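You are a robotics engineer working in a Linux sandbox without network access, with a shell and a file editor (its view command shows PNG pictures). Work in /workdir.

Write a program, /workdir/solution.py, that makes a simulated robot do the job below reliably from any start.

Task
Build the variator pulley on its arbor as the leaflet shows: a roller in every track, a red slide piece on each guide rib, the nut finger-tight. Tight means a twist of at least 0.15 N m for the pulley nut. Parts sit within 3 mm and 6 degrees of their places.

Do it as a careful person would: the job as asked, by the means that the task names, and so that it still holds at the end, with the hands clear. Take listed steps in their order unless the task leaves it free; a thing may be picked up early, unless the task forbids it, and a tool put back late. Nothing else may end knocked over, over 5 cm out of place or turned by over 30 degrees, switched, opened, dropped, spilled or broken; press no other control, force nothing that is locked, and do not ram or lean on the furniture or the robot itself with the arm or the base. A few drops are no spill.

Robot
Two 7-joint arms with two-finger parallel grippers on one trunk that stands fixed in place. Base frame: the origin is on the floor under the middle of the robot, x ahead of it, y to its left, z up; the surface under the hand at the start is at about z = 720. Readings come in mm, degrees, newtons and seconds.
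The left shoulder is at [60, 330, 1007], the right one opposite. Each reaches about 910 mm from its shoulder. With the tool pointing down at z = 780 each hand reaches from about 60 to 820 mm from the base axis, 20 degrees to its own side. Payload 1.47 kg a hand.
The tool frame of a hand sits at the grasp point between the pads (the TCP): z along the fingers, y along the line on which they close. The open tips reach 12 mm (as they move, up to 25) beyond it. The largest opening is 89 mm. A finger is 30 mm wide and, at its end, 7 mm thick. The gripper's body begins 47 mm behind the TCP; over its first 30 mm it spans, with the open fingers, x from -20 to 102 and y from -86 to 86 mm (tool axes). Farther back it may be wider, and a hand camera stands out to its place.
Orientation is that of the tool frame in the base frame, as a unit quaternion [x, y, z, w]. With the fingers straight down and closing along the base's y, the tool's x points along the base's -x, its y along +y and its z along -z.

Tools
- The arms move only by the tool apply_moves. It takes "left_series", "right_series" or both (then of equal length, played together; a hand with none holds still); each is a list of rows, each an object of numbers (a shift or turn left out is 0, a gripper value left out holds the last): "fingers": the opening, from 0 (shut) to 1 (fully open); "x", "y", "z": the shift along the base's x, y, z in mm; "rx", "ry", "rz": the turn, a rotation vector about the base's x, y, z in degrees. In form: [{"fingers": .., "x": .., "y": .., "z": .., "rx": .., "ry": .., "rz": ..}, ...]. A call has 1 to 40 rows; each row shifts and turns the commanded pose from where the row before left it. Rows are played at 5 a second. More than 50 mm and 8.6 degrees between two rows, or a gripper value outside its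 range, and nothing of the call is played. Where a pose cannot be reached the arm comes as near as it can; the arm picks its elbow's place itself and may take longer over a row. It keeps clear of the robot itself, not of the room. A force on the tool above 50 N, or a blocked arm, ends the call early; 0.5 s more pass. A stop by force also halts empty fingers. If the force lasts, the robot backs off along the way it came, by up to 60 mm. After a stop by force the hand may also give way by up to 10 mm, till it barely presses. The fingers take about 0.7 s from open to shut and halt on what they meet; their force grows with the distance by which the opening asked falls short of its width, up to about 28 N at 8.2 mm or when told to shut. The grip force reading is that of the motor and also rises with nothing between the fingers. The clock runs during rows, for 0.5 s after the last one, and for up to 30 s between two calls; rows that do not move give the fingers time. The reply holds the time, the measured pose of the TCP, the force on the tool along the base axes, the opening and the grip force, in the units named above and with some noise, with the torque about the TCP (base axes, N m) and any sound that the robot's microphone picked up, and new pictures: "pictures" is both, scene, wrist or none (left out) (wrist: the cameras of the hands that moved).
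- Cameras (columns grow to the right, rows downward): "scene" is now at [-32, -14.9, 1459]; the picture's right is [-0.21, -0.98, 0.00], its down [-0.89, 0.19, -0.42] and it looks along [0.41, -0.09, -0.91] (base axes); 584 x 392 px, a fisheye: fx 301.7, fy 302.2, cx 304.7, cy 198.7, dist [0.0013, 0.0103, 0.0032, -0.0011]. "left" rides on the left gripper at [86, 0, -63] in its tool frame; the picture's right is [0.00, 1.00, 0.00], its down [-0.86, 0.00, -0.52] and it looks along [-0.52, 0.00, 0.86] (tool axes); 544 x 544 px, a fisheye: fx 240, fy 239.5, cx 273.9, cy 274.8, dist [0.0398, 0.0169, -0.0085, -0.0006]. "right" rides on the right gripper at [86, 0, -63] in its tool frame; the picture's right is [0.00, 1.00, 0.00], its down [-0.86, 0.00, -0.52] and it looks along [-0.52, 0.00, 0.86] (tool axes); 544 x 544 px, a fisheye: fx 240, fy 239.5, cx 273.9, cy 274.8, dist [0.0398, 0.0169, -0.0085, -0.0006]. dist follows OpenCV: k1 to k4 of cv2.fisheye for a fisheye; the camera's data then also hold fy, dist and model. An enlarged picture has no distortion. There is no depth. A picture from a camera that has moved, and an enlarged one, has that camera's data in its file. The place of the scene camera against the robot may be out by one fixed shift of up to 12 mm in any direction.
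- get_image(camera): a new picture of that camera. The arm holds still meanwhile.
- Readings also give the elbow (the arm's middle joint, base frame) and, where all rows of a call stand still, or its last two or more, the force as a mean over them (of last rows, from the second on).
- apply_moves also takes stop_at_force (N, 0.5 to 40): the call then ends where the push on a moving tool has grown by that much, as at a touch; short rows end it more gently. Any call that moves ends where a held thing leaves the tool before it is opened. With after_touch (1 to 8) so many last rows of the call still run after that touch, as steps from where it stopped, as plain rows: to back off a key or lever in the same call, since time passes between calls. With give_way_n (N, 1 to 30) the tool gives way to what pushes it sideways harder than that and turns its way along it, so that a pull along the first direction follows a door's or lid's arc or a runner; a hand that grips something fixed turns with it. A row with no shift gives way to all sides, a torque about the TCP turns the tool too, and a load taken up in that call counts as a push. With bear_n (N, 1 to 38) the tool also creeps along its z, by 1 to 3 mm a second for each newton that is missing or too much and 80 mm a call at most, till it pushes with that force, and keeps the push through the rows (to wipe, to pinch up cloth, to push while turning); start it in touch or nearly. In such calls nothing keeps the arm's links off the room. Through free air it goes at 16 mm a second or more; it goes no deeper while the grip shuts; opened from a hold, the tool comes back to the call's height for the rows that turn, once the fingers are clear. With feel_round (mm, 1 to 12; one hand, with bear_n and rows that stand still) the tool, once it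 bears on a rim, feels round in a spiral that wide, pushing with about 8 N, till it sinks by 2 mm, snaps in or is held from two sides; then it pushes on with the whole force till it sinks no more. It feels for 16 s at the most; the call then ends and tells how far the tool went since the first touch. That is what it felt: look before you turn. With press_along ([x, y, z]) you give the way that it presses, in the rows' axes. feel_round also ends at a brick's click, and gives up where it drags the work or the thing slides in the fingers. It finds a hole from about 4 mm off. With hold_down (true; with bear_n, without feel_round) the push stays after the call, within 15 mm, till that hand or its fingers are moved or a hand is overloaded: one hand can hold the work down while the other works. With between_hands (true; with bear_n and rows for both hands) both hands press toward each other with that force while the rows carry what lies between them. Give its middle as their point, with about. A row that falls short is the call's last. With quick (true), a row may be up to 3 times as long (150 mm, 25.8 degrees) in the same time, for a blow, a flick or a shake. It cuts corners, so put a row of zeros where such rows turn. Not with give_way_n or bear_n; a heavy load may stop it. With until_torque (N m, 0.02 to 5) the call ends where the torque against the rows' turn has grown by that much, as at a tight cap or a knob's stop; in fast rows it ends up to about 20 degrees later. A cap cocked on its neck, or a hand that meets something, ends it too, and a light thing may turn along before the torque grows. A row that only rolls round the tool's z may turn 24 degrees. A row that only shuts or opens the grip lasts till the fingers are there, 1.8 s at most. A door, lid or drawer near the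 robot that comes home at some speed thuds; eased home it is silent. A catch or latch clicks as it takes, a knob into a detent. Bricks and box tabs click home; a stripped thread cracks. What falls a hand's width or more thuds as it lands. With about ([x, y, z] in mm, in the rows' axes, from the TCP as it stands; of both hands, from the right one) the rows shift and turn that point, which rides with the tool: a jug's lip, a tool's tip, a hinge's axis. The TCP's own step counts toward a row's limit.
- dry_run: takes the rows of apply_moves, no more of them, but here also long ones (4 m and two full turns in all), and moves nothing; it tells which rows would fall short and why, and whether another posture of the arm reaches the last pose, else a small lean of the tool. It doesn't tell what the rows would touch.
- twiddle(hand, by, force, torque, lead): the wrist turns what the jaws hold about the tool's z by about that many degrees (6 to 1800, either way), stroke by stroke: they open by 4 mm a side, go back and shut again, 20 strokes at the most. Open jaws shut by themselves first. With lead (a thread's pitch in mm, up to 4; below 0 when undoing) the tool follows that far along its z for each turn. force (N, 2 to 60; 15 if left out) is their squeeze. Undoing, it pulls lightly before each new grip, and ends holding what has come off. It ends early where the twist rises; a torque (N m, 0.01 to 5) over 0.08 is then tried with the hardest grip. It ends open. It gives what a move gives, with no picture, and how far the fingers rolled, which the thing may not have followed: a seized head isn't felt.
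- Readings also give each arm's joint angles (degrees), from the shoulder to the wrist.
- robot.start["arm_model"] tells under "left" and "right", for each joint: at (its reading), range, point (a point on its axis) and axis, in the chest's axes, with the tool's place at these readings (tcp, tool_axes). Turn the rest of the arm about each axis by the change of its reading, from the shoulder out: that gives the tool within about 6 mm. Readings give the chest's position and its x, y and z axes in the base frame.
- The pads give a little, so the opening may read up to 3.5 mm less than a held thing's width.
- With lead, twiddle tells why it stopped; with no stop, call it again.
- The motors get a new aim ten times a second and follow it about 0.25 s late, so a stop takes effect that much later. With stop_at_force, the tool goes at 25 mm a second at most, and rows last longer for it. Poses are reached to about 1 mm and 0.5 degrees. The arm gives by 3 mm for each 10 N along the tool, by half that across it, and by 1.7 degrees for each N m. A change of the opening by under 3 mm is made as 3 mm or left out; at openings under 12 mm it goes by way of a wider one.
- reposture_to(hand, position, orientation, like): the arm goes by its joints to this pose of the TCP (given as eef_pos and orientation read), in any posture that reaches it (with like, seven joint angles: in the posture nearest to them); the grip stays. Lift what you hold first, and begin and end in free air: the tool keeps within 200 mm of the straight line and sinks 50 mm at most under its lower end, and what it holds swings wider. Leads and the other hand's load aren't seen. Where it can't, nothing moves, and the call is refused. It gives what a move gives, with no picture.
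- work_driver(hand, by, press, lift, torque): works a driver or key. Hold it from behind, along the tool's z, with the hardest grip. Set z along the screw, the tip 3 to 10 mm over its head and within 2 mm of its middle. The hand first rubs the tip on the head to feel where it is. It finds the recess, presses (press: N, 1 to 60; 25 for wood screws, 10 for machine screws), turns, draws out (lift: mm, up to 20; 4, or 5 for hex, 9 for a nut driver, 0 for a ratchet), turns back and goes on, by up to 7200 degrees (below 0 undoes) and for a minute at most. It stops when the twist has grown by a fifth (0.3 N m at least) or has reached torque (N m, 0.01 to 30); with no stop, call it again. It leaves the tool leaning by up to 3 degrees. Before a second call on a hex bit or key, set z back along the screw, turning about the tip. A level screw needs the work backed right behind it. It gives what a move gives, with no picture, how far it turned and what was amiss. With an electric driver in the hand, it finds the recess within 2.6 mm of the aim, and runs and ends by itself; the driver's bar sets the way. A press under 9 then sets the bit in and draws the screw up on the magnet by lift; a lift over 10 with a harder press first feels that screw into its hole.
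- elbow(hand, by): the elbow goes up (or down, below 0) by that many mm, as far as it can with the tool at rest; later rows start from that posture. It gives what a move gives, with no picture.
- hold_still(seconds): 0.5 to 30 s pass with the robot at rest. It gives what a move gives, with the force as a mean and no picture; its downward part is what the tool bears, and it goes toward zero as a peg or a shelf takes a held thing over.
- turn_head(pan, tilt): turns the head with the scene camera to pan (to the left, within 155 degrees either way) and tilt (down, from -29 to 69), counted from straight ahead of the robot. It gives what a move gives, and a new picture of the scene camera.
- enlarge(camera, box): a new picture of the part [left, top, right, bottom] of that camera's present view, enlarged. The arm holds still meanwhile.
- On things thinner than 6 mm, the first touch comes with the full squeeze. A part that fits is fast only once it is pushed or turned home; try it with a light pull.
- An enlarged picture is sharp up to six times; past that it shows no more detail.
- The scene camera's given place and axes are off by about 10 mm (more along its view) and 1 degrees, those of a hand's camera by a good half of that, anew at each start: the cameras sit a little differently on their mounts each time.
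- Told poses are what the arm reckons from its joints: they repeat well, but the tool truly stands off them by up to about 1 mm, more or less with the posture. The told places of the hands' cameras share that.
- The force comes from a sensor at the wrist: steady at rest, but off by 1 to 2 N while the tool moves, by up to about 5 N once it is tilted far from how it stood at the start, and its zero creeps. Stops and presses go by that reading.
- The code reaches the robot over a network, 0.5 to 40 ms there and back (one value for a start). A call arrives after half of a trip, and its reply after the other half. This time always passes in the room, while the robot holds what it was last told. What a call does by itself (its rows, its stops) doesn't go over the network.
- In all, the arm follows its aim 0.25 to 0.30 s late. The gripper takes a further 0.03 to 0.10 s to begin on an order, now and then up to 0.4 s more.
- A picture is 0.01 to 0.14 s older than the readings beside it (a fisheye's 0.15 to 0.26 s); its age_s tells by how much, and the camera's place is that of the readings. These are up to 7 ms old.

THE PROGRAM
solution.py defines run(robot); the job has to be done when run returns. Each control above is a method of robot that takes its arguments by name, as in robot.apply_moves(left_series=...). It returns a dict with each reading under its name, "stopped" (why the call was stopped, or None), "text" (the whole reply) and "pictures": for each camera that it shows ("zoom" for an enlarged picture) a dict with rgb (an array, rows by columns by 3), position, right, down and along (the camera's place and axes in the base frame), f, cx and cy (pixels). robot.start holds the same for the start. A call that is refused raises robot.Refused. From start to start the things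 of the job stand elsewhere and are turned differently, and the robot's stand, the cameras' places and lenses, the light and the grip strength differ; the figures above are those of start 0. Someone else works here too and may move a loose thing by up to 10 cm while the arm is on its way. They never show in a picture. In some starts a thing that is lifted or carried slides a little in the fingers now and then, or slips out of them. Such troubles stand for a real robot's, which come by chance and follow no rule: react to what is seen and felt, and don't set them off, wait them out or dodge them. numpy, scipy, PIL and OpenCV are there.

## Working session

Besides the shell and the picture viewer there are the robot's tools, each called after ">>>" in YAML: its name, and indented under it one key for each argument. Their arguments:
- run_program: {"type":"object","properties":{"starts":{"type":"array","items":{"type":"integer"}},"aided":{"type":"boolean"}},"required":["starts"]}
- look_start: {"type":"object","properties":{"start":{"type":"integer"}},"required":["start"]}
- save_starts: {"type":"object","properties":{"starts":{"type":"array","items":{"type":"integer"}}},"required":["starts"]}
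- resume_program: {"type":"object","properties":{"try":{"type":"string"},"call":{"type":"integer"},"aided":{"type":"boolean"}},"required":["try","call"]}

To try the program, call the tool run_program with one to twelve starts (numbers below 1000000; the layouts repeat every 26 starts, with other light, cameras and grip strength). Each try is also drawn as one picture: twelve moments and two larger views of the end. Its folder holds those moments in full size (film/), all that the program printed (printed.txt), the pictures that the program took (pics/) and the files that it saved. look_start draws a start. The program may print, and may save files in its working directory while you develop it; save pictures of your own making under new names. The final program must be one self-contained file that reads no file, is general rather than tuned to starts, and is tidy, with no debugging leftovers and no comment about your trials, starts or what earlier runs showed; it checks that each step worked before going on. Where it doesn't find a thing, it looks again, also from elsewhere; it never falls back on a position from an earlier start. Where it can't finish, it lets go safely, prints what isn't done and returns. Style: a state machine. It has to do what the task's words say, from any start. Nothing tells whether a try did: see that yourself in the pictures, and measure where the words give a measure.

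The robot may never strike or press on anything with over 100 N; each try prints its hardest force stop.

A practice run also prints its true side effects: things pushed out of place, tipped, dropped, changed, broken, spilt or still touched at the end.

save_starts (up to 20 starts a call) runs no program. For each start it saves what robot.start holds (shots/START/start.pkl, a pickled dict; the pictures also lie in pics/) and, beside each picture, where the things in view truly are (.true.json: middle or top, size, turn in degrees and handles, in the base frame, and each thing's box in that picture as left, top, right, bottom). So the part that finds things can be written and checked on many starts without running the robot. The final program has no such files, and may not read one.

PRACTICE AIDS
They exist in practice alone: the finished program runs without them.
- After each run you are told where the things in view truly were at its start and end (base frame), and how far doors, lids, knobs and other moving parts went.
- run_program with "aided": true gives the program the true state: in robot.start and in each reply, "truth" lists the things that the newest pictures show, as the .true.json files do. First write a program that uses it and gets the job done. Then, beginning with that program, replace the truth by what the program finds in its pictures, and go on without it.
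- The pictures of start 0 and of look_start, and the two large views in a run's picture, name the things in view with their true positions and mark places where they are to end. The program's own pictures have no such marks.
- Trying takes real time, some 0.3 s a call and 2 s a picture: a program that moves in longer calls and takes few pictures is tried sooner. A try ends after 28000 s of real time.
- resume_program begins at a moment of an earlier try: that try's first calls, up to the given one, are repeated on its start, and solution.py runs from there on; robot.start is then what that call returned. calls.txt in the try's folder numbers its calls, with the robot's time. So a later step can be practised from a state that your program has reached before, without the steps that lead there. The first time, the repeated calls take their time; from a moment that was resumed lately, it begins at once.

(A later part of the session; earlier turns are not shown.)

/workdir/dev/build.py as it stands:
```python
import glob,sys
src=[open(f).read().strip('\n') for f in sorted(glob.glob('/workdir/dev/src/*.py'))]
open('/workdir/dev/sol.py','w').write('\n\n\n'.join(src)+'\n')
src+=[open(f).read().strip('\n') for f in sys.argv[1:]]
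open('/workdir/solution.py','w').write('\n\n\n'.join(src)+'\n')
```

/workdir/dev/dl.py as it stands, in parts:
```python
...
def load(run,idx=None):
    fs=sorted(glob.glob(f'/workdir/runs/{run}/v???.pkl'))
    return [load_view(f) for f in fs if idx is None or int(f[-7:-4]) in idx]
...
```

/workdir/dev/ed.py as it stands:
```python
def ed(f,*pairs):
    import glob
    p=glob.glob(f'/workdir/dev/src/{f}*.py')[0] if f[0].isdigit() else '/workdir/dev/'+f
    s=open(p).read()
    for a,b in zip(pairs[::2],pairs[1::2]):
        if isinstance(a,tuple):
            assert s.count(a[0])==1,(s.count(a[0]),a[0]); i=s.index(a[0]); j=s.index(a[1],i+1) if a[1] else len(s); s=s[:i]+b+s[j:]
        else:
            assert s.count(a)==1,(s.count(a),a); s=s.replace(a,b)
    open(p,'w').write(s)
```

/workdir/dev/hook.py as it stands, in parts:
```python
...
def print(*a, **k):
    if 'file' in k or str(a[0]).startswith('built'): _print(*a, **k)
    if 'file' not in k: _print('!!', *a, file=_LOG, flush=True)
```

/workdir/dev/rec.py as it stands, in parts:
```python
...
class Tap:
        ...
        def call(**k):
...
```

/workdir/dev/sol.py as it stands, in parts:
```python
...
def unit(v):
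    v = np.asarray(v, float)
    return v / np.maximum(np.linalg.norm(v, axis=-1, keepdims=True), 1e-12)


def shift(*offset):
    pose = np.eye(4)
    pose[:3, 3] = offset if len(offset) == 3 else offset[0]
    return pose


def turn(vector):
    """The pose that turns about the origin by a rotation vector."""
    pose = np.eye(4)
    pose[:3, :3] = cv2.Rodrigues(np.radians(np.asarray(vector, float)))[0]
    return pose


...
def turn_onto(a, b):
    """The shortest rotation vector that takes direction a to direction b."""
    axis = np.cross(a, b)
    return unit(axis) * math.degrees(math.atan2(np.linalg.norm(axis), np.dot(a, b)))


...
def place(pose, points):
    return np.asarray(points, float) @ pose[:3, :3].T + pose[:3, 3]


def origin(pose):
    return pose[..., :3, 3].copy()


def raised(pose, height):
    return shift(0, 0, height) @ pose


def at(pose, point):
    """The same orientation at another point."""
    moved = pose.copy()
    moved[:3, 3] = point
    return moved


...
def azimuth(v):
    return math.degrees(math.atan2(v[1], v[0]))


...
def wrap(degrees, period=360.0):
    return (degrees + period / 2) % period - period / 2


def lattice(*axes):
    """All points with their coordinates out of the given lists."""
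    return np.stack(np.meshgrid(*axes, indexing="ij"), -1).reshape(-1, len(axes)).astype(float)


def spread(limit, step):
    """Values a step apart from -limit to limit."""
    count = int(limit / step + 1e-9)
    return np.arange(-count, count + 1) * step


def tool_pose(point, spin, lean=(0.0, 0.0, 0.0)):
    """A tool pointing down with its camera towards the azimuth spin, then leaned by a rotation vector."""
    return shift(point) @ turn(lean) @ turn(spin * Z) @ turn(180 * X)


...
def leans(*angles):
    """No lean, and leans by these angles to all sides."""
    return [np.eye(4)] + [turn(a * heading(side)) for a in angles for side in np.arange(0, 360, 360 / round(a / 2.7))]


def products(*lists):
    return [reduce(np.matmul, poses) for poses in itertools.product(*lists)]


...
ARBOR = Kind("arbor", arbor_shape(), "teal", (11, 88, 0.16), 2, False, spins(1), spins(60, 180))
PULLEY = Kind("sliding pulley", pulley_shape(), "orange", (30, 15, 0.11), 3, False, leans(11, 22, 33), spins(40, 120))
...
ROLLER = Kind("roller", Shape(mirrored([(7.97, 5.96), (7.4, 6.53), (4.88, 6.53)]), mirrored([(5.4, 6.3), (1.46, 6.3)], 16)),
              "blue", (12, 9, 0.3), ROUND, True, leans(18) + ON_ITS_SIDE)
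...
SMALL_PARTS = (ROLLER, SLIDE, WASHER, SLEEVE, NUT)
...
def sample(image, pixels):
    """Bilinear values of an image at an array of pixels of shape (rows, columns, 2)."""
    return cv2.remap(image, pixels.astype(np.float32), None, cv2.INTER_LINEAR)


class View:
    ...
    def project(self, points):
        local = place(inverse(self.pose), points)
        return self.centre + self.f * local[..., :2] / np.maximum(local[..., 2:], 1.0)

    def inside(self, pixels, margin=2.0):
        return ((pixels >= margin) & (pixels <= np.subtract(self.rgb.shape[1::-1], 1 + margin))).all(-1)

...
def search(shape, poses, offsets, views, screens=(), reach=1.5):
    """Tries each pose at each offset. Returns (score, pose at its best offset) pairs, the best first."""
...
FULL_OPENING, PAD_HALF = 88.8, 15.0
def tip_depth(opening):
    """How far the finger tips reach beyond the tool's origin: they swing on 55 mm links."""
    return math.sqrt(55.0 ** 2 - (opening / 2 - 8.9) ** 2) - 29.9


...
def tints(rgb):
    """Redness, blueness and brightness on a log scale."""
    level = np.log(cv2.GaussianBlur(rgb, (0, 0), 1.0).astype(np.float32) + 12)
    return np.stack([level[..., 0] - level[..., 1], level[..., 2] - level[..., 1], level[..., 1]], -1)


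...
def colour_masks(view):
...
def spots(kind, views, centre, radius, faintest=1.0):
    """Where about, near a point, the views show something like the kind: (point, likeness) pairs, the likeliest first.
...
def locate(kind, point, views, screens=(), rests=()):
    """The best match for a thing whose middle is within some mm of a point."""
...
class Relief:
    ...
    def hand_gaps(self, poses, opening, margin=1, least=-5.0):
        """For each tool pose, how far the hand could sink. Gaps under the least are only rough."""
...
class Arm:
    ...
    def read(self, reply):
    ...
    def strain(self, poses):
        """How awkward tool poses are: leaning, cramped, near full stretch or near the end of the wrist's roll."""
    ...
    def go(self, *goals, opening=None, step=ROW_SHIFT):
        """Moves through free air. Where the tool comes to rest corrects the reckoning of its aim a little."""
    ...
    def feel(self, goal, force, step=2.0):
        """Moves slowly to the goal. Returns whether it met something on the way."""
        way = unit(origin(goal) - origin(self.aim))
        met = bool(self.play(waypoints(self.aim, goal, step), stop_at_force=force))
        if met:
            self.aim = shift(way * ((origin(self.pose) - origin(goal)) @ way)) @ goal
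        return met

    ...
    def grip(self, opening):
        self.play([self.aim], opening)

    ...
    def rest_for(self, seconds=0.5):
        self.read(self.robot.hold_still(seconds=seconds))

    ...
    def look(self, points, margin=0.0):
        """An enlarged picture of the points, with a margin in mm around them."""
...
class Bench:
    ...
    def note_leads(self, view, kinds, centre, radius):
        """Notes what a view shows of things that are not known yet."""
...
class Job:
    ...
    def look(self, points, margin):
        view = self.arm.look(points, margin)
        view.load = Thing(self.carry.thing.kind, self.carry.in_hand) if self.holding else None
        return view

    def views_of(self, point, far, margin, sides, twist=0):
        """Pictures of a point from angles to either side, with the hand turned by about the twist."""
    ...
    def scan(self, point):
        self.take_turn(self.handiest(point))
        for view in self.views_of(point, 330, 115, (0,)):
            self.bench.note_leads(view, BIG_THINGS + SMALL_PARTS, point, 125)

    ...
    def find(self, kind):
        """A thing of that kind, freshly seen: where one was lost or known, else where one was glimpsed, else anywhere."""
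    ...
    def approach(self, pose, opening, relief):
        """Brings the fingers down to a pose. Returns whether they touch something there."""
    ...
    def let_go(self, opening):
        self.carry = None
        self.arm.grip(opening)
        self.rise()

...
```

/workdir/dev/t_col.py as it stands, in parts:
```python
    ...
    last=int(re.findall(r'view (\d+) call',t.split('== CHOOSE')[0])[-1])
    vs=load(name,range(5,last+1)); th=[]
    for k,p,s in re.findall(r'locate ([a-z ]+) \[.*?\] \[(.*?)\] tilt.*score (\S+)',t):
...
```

```bash
cd /workdir; sed -i 's/vs=load(name,range(5,last+1)); th=\[\]/vs=[v for v in load(name,range(5,last+1)) if v.grey is not None]; th=[]/' dev/t_col.py; time dev/py < dev/t_col.py
```

```text
roller board 60 median 1.85 034/130:1.77 035/208:1.78 038/312:1.78 030/105:1.80 030/110:1.80 030/113:1.80 036/217:1.81 038/307:1.81 038/313:1.81
arbor 56 median 1.79 034/150:1.49 030/107:1.50 034/152:1.53 038/307:1.58 030/105:1.59 038/316:1.59 036/222:1.61 035/211:1.62 036/213:1.62
washer 71 median 1.89 035/200:0.00 035/205:0.00 035/206:0.00 035/206:1.79 030/110:1.80 030/105:1.81 035/205:1.81 038/319:1.81 038/312:1.82
sliding pulley 57 median 2.17 036/220:0.00 030/117:0.77 036/221:1.39 038/317:1.44 038/320:1.44 035/205:1.58 034/153:1.59 030/112:1.61 038/304:1.62
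roller 190 median 2.45 030/108:0.00 035/211:0.00 038/317:0.00 038/317:1.21 030/111:1.51 035/200:1.55 038/307:1.55 038/304:1.57 030/118:1.60
slide piece 74 median 3.47 038/305:0.00 038/318:0.00 038/307:2.55 035/204:2.78 030/111:2.81 038/318:2.85 038/317:3.04 038/307:3.07 035/206:3.12
pulley board 30 median 1.57 035/204:1.15 034/152:1.23 038/315:1.29 030/107:1.31 036/217:1.38 030/113:1.41 034/130:1.41 034/150:1.46 036/221:1.48
ramp plate 46 median 1.44 035/200:1.37 036/219:1.37 030/107:1.40 034/130:1.41 035/209:1.41 035/210:1.41 036/222:1.41 034/141:1.42 035/203:1.42
real	0m12.064s
user	0m12.243s
sys	0m0.230s
```

```bash
cd /workdir; dev/py <<'E'
P=np.array([582,-188,728.])
for v in load('038_start307',[14,147]):
    px=v.project(P).round().astype(int); sl=np.s_[px[1]-9:px[1]+9,px[0]-9:px[0]+9]
    T=(tints(v.rgb)-[*v.grey,0])[sl].reshape(-1,3); print(np.percentile(T,[10,50,90],axis=0).T.round(2).tolist(),np.median(v.rgb[sl].reshape(-1,3),0))
import os,re
# teal base and rollers over runs: hue ratio -red/blue
for run in sorted(glob.glob('/workdir/runs/03[58]_start*'))[::2]+['/workdir/runs/038_start317']:
    name=os.path.basename(run); t=open(run+'/log.txt').read(); out=[name]
    for k,pts in ((ARBOR,lattice(spread(60,4),[52,56,60,64],[11.2])),(ROLLER,lattice(spread(4,1),spread(4,1),[0]))):
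        m=re.search(r'view (\d+) call[^\n]*\n   locate %s \[.*?\] \[(.*?)\] tilt \S+ yaw (\S+)'%k.name,t)
        v=load(name,[int(m[1])])[0]; p=shift(np.array(m[2].split(),float))@turn(float(m[3])*Z)
        q=v.project(place(p,pts)); q=q[v.inside(q)]
        T=sample(np.float32(tints(v.rgb)-[*v.grey,0]),q[None])[0]; C=sample(v.rgb,q[None])[0]; ok=T[:,0]<-.15
        if ok.any(): out+=[np.median(T[ok],0),np.median(C[ok],0)]
    print(*out)
E
```

```text
[[-0.52, -0.46, -0.39], [0.35, 0.36, 0.45], [5.21, 5.32, 5.34]] [131. 192. 254.]
[[-0.52, -0.47, -0.38], [0.32, 0.33, 0.4], [5.28, 5.36, 5.37]] [134.5 200.  254. ]
035_start200 [-0.29  0.15  4.75] [ 70. 103. 127.] [-0.52  0.6   4.86] [ 67. 117. 212.]
035_start202 [-0.37  0.22  4.71] [ 66. 100. 115.] [-0.46  0.59  4.98] [ 86. 134. 223.]
035_start204 [-0.36  0.23  4.71] [ 70.5  99.  111. ] [-0.29  0.49  4.8 ] [ 80. 110. 169.]
035_start206 [-0.38  0.23  4.87] [ 78.  117.5 145. ] [-0.33  0.49  5.1 ] [108. 152. 245.]
035_start208 [-0.41  0.21  4.59] [61. 87. 95.] [-0.42  0.59  4.67] [ 64.  95. 159.]
035_start210 [-0.39  0.21  4.57] [56. 84. 97.] [-0.37  0.56  4.67] [ 62.  95. 167.]
038_start304 [-0.35  0.21  4.78] [ 70. 106. 132.] [-0.44  0.59  4.87] [ 75. 119. 213.]
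038_start307 [-0.3   0.19  4.92] [ 96. 123. 138.] [-0.57  0.56  5.13] [ 93. 157. 254.]
038_start313 [-0.39  0.21  4.6 ] [60. 87. 94.] [-0.39  0.57  4.76] [ 70. 105. 169.]
038_start315 [-0.33  0.21  4.96] [ 95. 131. 151.] [-0.38  0.56  4.92] [ 80.5 125.  217.5]
038_start317 [-0.33  0.16  4.85] [ 83. 116. 134.] [-0.36  0.55  4.56] [ 58.5  85.5 154. ]
038_start319 [-0.34  0.21  4.86] [ 80. 117. 147.] [-0.39  0.53  4.79] [ 69. 107. 192.]
038_start317 [-0.33  0.16  4.85] [ 83. 116. 134.] [-0.36  0.55  4.56] [ 58.5  85.5 154. ]
```

```bash
cd /workdir/dev; python3 - <<'E'
from ed import ed
ed('27','''"blue": (blue > 0.36) & (blue + 0.8 * red > 0.12),
            "teal": (red < -0.18) & (blue > 0.05) & (blue + 0.8 * red < 0.08),''','''"blue": (blue > 0.36) & (blue + 0.8 * red > 0.12) | (red < -0.22) & glaring,
            "teal": (red < -0.18) & (blue > 0.05) & (blue + 0.8 * red < 0.08) & ~glaring,''',
'''        neutral = (np.abs(red) < 0.15) & (np.abs(blue) < 0.16)
''','''        neutral, glaring = (np.abs(red) < 0.15) & (np.abs(blue) < 0.16), view.rgb[..., 2] > 240
''')
ed('35','def note_leads(self, view, kinds, centre, radius):','def note_leads(self, view, kinds, centre, radius, faintest=1.0):',
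'in spots(kind, [view], centre, radius):','in spots(kind, [view], centre, radius, faintest):')
ed('50','''    def scan(self, point):
''','''    def scan(self, point, sought=()):
        """Leads from a wide view of a point. The more has gone wrong, the fainter they may be for the kinds sought."""
''','''BIG_THINGS + SMALL_PARTS, point, 125)
''','''BIG_THINGS + SMALL_PARTS, point, 125)
            self.bench.note_leads(view, sought, point, 125, 4 / (4 + self.troubles))
''','if nook else self.scan(point)','if nook else self.scan(point, [kind])')
E
cd /workdir; python3 dev/build.py; dev/py < dev/t_col.py | grep -E "^(roller [0-9]|arbor)"; dev/py <<'E'
import os
# false blue spots in all survey / search views
n=0
for run in sorted(glob.glob('/workdir/runs/03[58]_start*')):
    for v in load(os.path.basename(run),range(6,17) if '307' not in run else range(112,180)):
        if v.tool is None or v.grey is None: continue
        r,b,_=np.moveaxis(tints(v.rgb)-[*v.grey,0],-1,0)
        old=cv2.dilate(np.uint8((b>.36)&(b+.8*r>.12)),np.ones((41,41)))>0
        extra=(colour_masks(v)['blue']&~old).sum(); n+=1
        if extra>20: print(run[-12:],v.n,extra)
print(n)
E
cat > dev/x_flip.py <<'E'
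def ON_RESUME(job):
    job.carry = None; arm, bench = job.arm, job.bench; arm.aim = arm.pose; job.troubles = 0
    P = np.array([476, 330, 738.])
    views = job.views_of(P, 260, 85, (-20, 20))
    t = locate(PULLEY, P, views, (), products(leans(11), [turn(180 * X)])); _print('pulley', _ps(t.pose), t.score)
    relief = bench.relief(); up = -t.pose[:3, 2]
    frame = at(turn(turn_onto(Z, up)), place(t.pose, 27 * Z))
    bench.things.append(t)
    for pitch in (0, 25):
        cands = [frame @ turn(a * Z) @ shift(25.2, 0, 1.5 + 30 * math.sin(math.radians(pitch))) @ turn(pitch * Y) @ tool_pose(0 * Z, 180) @ shift(-15, 0, -tip_depth(87)) for a in range(0, 360, 15)]
        cands = [c for c in cands if relief.hand_gaps([c], 89)[0] > 0.5 and np.isfinite(arm.strain(c))]
        c = min(cands, key=lambda c: arm.strain(c) + abs(wrap(azimuth(c[:, 0]), 180))/-90); u = unit((origin(c) - origin(frame)) * (X + Y))
        job.approach(shift(6 * u) @ c, FULL_OPENING, bench.relief())
        _print('met', arm.feel(c, 2, step=1), _ts(c), _ts(arm.pose))
        arm.grip(80); arm.rest_for(1); _print(arm.opening, arm.squeeze, arm.force); job.look([origin(t.pose)], 70)
        for h in (5, 10, 20):
            arm.go(raised(arm.aim, h), step=4); arm.rest_for(); _print(h, arm.opening, arm.squeeze, arm.force)
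        job.look([origin(t.pose)], 70)
        arm.feel(raised(arm.aim, -35), 4); job.let_go(FULL_OPENING)
        views = job.views_of(t.middle, 260, 85, (-20, 20))
        t = locate(PULLEY, t.middle, views, (), products(leans(11), [turn(180 * X)])); _print('pulley', _ps(t.pose), t.score)
        frame = at(turn(turn_onto(Z, -t.pose[:3, 2])), place(t.pose, 27 * Z))
STOP = lambda j: True
E
grep "== RECOVER" runs/038_start316/log.txt | head -1; grep "== CHOOSE" runs/038_start316/log.txt | sed -n 7,9p; dev/mk 038_start316 151 -e "$(cat dev/x_flip.py)"
```

```text
arbor 56 median 1.79 034/150:1.49 030/107:1.50 034/152:1.53 038/307:1.58 030/105:1.59 038/316:1.59 036/222:1.61 035/211:1.62 036/213:1.62
roller 190 median 2.45 030/108:0.00 035/211:0.00 038/317:0.00 038/317:1.21 030/111:1.51 035/200:1.55 038/304:1.58 030/118:1.60 035/207:1.63
321
== RECOVER sliding pulley 2 call 147 clock 296.1 real 504
== CHOOSE sliding pulley 2 call 337 clock 615.6 real 900
== CHOOSE sliding pulley 2 call 513 clock 875.3 real 1240
```

>>> resume_program:
  try: "038_start316"
  call: 151

```text
start 316: the program crashed; ended at 307 s after 6 calls; force stops 0; side effects: none; picture: runs/039_start316/film.png
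truly, at the start (base frame, mm): pulley arbor middle [646.0, 136.0, 769.0], turned -93.0 degrees; pulley washer middle [727.0, -47.0, 737.0], turned -96.0 degrees; pulley washer middle [721.0, -102.0, 737.0], turned -96.0 degrees; steel sleeve middle [469.0, -90.0, 730.0], turned 83.0 degrees; sliding pulley middle [547.0, 368.0, 751.0], turned -41.0 degrees; roller weight middle [529.0, -55.0, 737.0], turned -38.0 degrees; roller weight middle [475.0, -166.0, 728.0], turned -17.0 degrees; roller weight middle [588.0, 49.0, 728.0], turned 46.0 degrees; roller weight middle [622.0, -101.0, 736.0], turned -10.0 degrees; roller weight middle [751.0, -153.0, 728.0], turned 98.0 degrees; roller weight middle [666.0, -77.0, 736.0], turned 22.0 degrees; slide piece middle [608.0, -191.0, 728.0], turned 40.0 degrees; slide piece middle [663.0, -106.0, 736.0], turned -175.0 degrees; slide piece middle [691.0, 12.0, 726.0], turned 10.0 degrees; ramp plate middle [680.0, 327.0, 741.0], turned -121.0 degrees; pulley nut middle [726.0, -197.0, 733.0], turned -136.0 degrees
truly, at the end (base frame, mm): pulley arbor middle [646.0, 136.0, 769.0], turned -93.0 degrees; pulley washer middle [727.0, -47.0, 737.0], turned -96.0 degrees; pulley washer middle [645.0, 136.0, 762.0], turned -131.0 degrees; steel sleeve middle [646.0, 136.0, 778.0], turned -23.0 degrees; sliding pulley middle [544.0, 190.0, 737.0], turned -80.0 degrees; roller weight middle [529.0, -55.0, 737.0], turned -38.0 degrees; roller weight middle [475.0, -166.0, 728.0], turned -17.0 degrees; roller weight middle [588.0, 49.0, 728.0], turned 46.0 degrees; roller weight middle [622.0, -101.0, 736.0], turned -10.0 degrees; roller weight middle [751.0, -153.0, 728.0], turned 98.0 degrees; roller weight middle [666.0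, -77.0, 736.0], turned 22.0 degrees; slide piece middle [608.0, -191.0, 728.0], turned 40.0 degrees; slide piece middle [663.0, -106.0, 736.0], turned -175.0 degrees; slide piece middle [691.0, 12.0, 726.0], turned 10.0 degrees; ramp plate middle [680.0, 327.0, 741.0], turned -121.0 degrees; pulley nut middle [726.0, -197.0, 733.0], turned -136.0 degrees
pulley [485.0 338.2 727.4] tilt 166.9 yaw -25.0 0.0290611330110135
Traceback (most recent call last):
  File "solution.py", line 2214, in run
    _JOB[0] = job; ON_RESUME(job)
                   ~~~~~~~~~^^^^^
  File "solution.py", line 2244, in ON_RESUME
    c = min(cands, key=lambda c: arm.strain(c) + abs(wrap(azimuth(c[:, 0]), 180))/-90); u = unit((origin(c) - origin(frame)) * (X + Y))
ValueError: min() iterable argument is empty
```

```bash
cd /workdir; cat > dev/x_flip.py <<'E'
def ON_RESUME(job):
    job.carry = None; arm, bench = job.arm, job.bench; arm.aim = arm.pose; job.troubles = 0
    for pitch in (0, 25):
        t = job.find(PULLEY); arm = job.arm; _print('pulley', _ps(t.pose), t.score)
        relief = bench.relief(without=t)
        frame = t.pose @ shift(0, 0, 9)
        cands = [frame @ turn(a * Z) @ shift(23.5, 0, 0 if not pitch else 9) @ turn(pitch * Y) @ tool_pose(0 * Z, 180) @ shift(-15, 0, -tip_depth(87)) for a in range(0, 360, 15)]
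        cands = [c for c in cands if relief.hand_gaps([c], 89, 3)[0] > 0.5 and np.isfinite(arm.strain(c))]
        if not cands: _print('none'); continue
        c = min(cands, key=lambda c: arm.strain(c)); u = unit((origin(c) - origin(frame)) * (X + Y))
        job.approach(shift(8 * u) @ c, FULL_OPENING, bench.relief())
        _print('met', arm.feel(c, 2, step=1), _ts(c), _ts(arm.pose))
        arm.rest_for(1); _print(arm.force)
        arm.grip(0); arm.rest_for(1); _print(arm.opening, arm.squeeze, arm.force); job.look([origin(t.pose)], 70)
        for h in (5, 10, 20, 40):
            arm.go(raised(arm.aim, h), step=4); arm.rest_for(); _print(h, arm.opening, arm.squeeze, arm.force)
        job.look([origin(t.pose)], 70)
        arm.feel(raised(arm.aim, -70), 4); job.let_go(FULL_OPENING)
STOP = lambda j: True
E
dev/mk 038_start316 151 -e "$(cat dev/x_flip.py)"
```

```text
(no output)
```

>>> resume_program:
  try: "038_start316"
  call: 151

```text
start 316: the program ran to its end; ended at 393 s after 54 calls; force stops 0; side effects: none; picture: runs/040_start316/film.png
truly, at the start (base frame, mm): pulley arbor middle [646.0, 136.0, 769.0], turned -93.0 degrees; pulley washer middle [727.0, -47.0, 737.0], turned -96.0 degrees; pulley washer middle [721.0, -102.0, 737.0], turned -96.0 degrees; steel sleeve middle [469.0, -90.0, 730.0], turned 83.0 degrees; sliding pulley middle [547.0, 368.0, 751.0], turned -41.0 degrees; roller weight middle [529.0, -55.0, 737.0], turned -38.0 degrees; roller weight middle [475.0, -166.0, 728.0], turned -17.0 degrees; roller weight middle [588.0, 49.0, 728.0], turned 46.0 degrees; roller weight middle [622.0, -101.0, 736.0], turned -10.0 degrees; roller weight middle [751.0, -153.0, 728.0], turned 98.0 degrees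; roller weight middle [666.0, -77.0, 736.0], turned 22.0 degrees; slide piece middle [608.0, -191.0, 728.0], turned 40.0 degrees; slide piece middle [663.0, -106.0, 736.0], turned -175.0 degrees; slide piece middle [691.0, 12.0, 726.0], turned 10.0 degrees; ramp plate middle [680.0, 327.0, 741.0], turned -121.0 degrees; pulley nut middle [726.0, -197.0, 733.0], turned -136.0 degrees
truly, at the end (base frame, mm): pulley arbor middle [646.0, 136.0, 769.0], turned -93.0 degrees; pulley washer middle [727.0, -47.0, 737.0], turned -96.0 degrees; pulley washer middle [646.0, 136.0, 762.0], turned -131.0 degrees; steel sleeve middle [646.0, 136.0, 778.0], turned -23.0 degrees; sliding pulley middle [537.0, 131.0, 737.0], turned -105.0 degrees; roller weight middle [529.0, -55.0, 737.0], turned -38.0 degrees; roller weight middle [475.0, -166.0, 728.0], turned -17.0 degrees; roller weight middle [588.0, 49.0, 728.0], turned 46.0 degrees; roller weight middle [622.0, -101.0, 736.0], turned -10.0 degrees; roller weight middle [751.0, -153.0, 728.0], turned 98.0 degrees; roller weight middle [666.0, -77.0, 736.0], turned 22.0 degrees; slide piece middle [608.0, -191.0, 728.0], turned 40.0 degrees; slide piece middle [663.0, -106.0, 736.0], turned -175.0 degrees; slide piece middle [691.0, 12.0, 726.0], turned 10.0 degrees; ramp plate middle [680.0, 327.0, 741.0], turned -121.0 degrees; pulley nut middle [726.0, -197.0, 733.0], turned -136.0 degrees
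pulley [546.1 188.7 722.1] tilt 8.7 yaw 10.3 0.5945277620464239
met False [564.9 221.4 745.4] spin -125 lean 9@-18 [564.4 222.3 745.4] spin -125 lean 9@-18
[-0.1  0.3 -0.1]
0.0 22.2 [-0.6  0.3 -0.2]
5 0.0 22.7 [-0.9  0.4 -0.4]
10 0.0 22.4 [-0.4  0.1 -0.4]
20 0.0 23.2 [-0.6  0.4 -0.4]
40 0.0 22.6 [-0.3  0.5 -0.1]
pulley [537.6 162.6 721.4] tilt 5.4 yaw 107.6 0.5571442424344707
met False [533.5 205.4 743.7] spin -88 lean 27@-77 [534.1 205.4 743.2] spin -89 lean 27@-77
[-0.6  1.5 -0.5]
0.0 22.6 [-8.   3.9 13.4]
5 0.0 23.2 [-0.9  2.   0. ]
10 0.0 22.9 [-0.9  1.4 -0.6]
20 0.0 22.8 [-1.   1.4 -0.5]
40 0.0 22.9 [-0.8  0.9 -0.3]
built 2
```

```bash
cd /workdir && python3 dev/build.py && grep -ciE "pickle|FUMBLE|truth" solution.py; wc -l solution.py; diff dev/solution_037.py solution.py
```

```text
0
2113 solution.py
715c715
<         neutral = (np.abs(red) < 0.15) & (np.abs(blue) < 0.16)
---
>         neutral, glaring = (np.abs(red) < 0.15) & (np.abs(blue) < 0.16), view.rgb[..., 2] > 240
717,718c717,718
<             "blue": (blue > 0.36) & (blue + 0.8 * red > 0.12),
<             "teal": (red < -0.18) & (blue > 0.05) & (blue + 0.8 * red < 0.08),
---
>             "blue": (blue > 0.36) & (blue + 0.8 * red > 0.12) | (red < -0.22) & glaring,
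>             "teal": (red < -0.18) & (blue > 0.05) & (blue + 0.8 * red < 0.08) & ~glaring,
1239c1239
<     def note_leads(self, view, kinds, centre, radius):
---
>     def note_leads(self, view, kinds, centre, radius, faintest=1.0):
1244c1244
<             for spot, likeness in spots(kind, [view], centre, radius):
---
>             for spot, likeness in spots(kind, [view], centre, radius, faintest):
1958c1958,1959
<     def scan(self, point):
---
>     def scan(self, point, sought=()):
>         """Leads from a wide view of a point. The more has gone wrong, the fainter they may be for the kinds sought."""
1961a1963
>             self.bench.note_leads(view, sought, point, 125, 4 / (4 + self.troubles))
1997c1999
<                 thing = self.examine(kind, point, thorough=True) if nook else self.scan(point)
---
>                 thing = self.examine(kind, point, thorough=True) if nook else self.scan(point, [kind])
```

```bash
cd /workdir && rm -f STOP; cp solution.py dev/solution_041.py && rm -rf dev/src_041 && cp -r dev/src dev/src_041
python3 -c "import ast;ast.parse(open('/workdir/solution.py').read());print('ok')"; grep -nE "open\(|imwrite|np\.save|os\.|import " solution.py
```

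```text
ok
5:import copy
6:import itertools
7:import math
8:from dataclasses import dataclass
9:from enum import Enum, auto
10:from functools import lru_cache, reduce
12:import cv2
13:import numpy as np
14:from scipy.spatial.transform import Rotation
```

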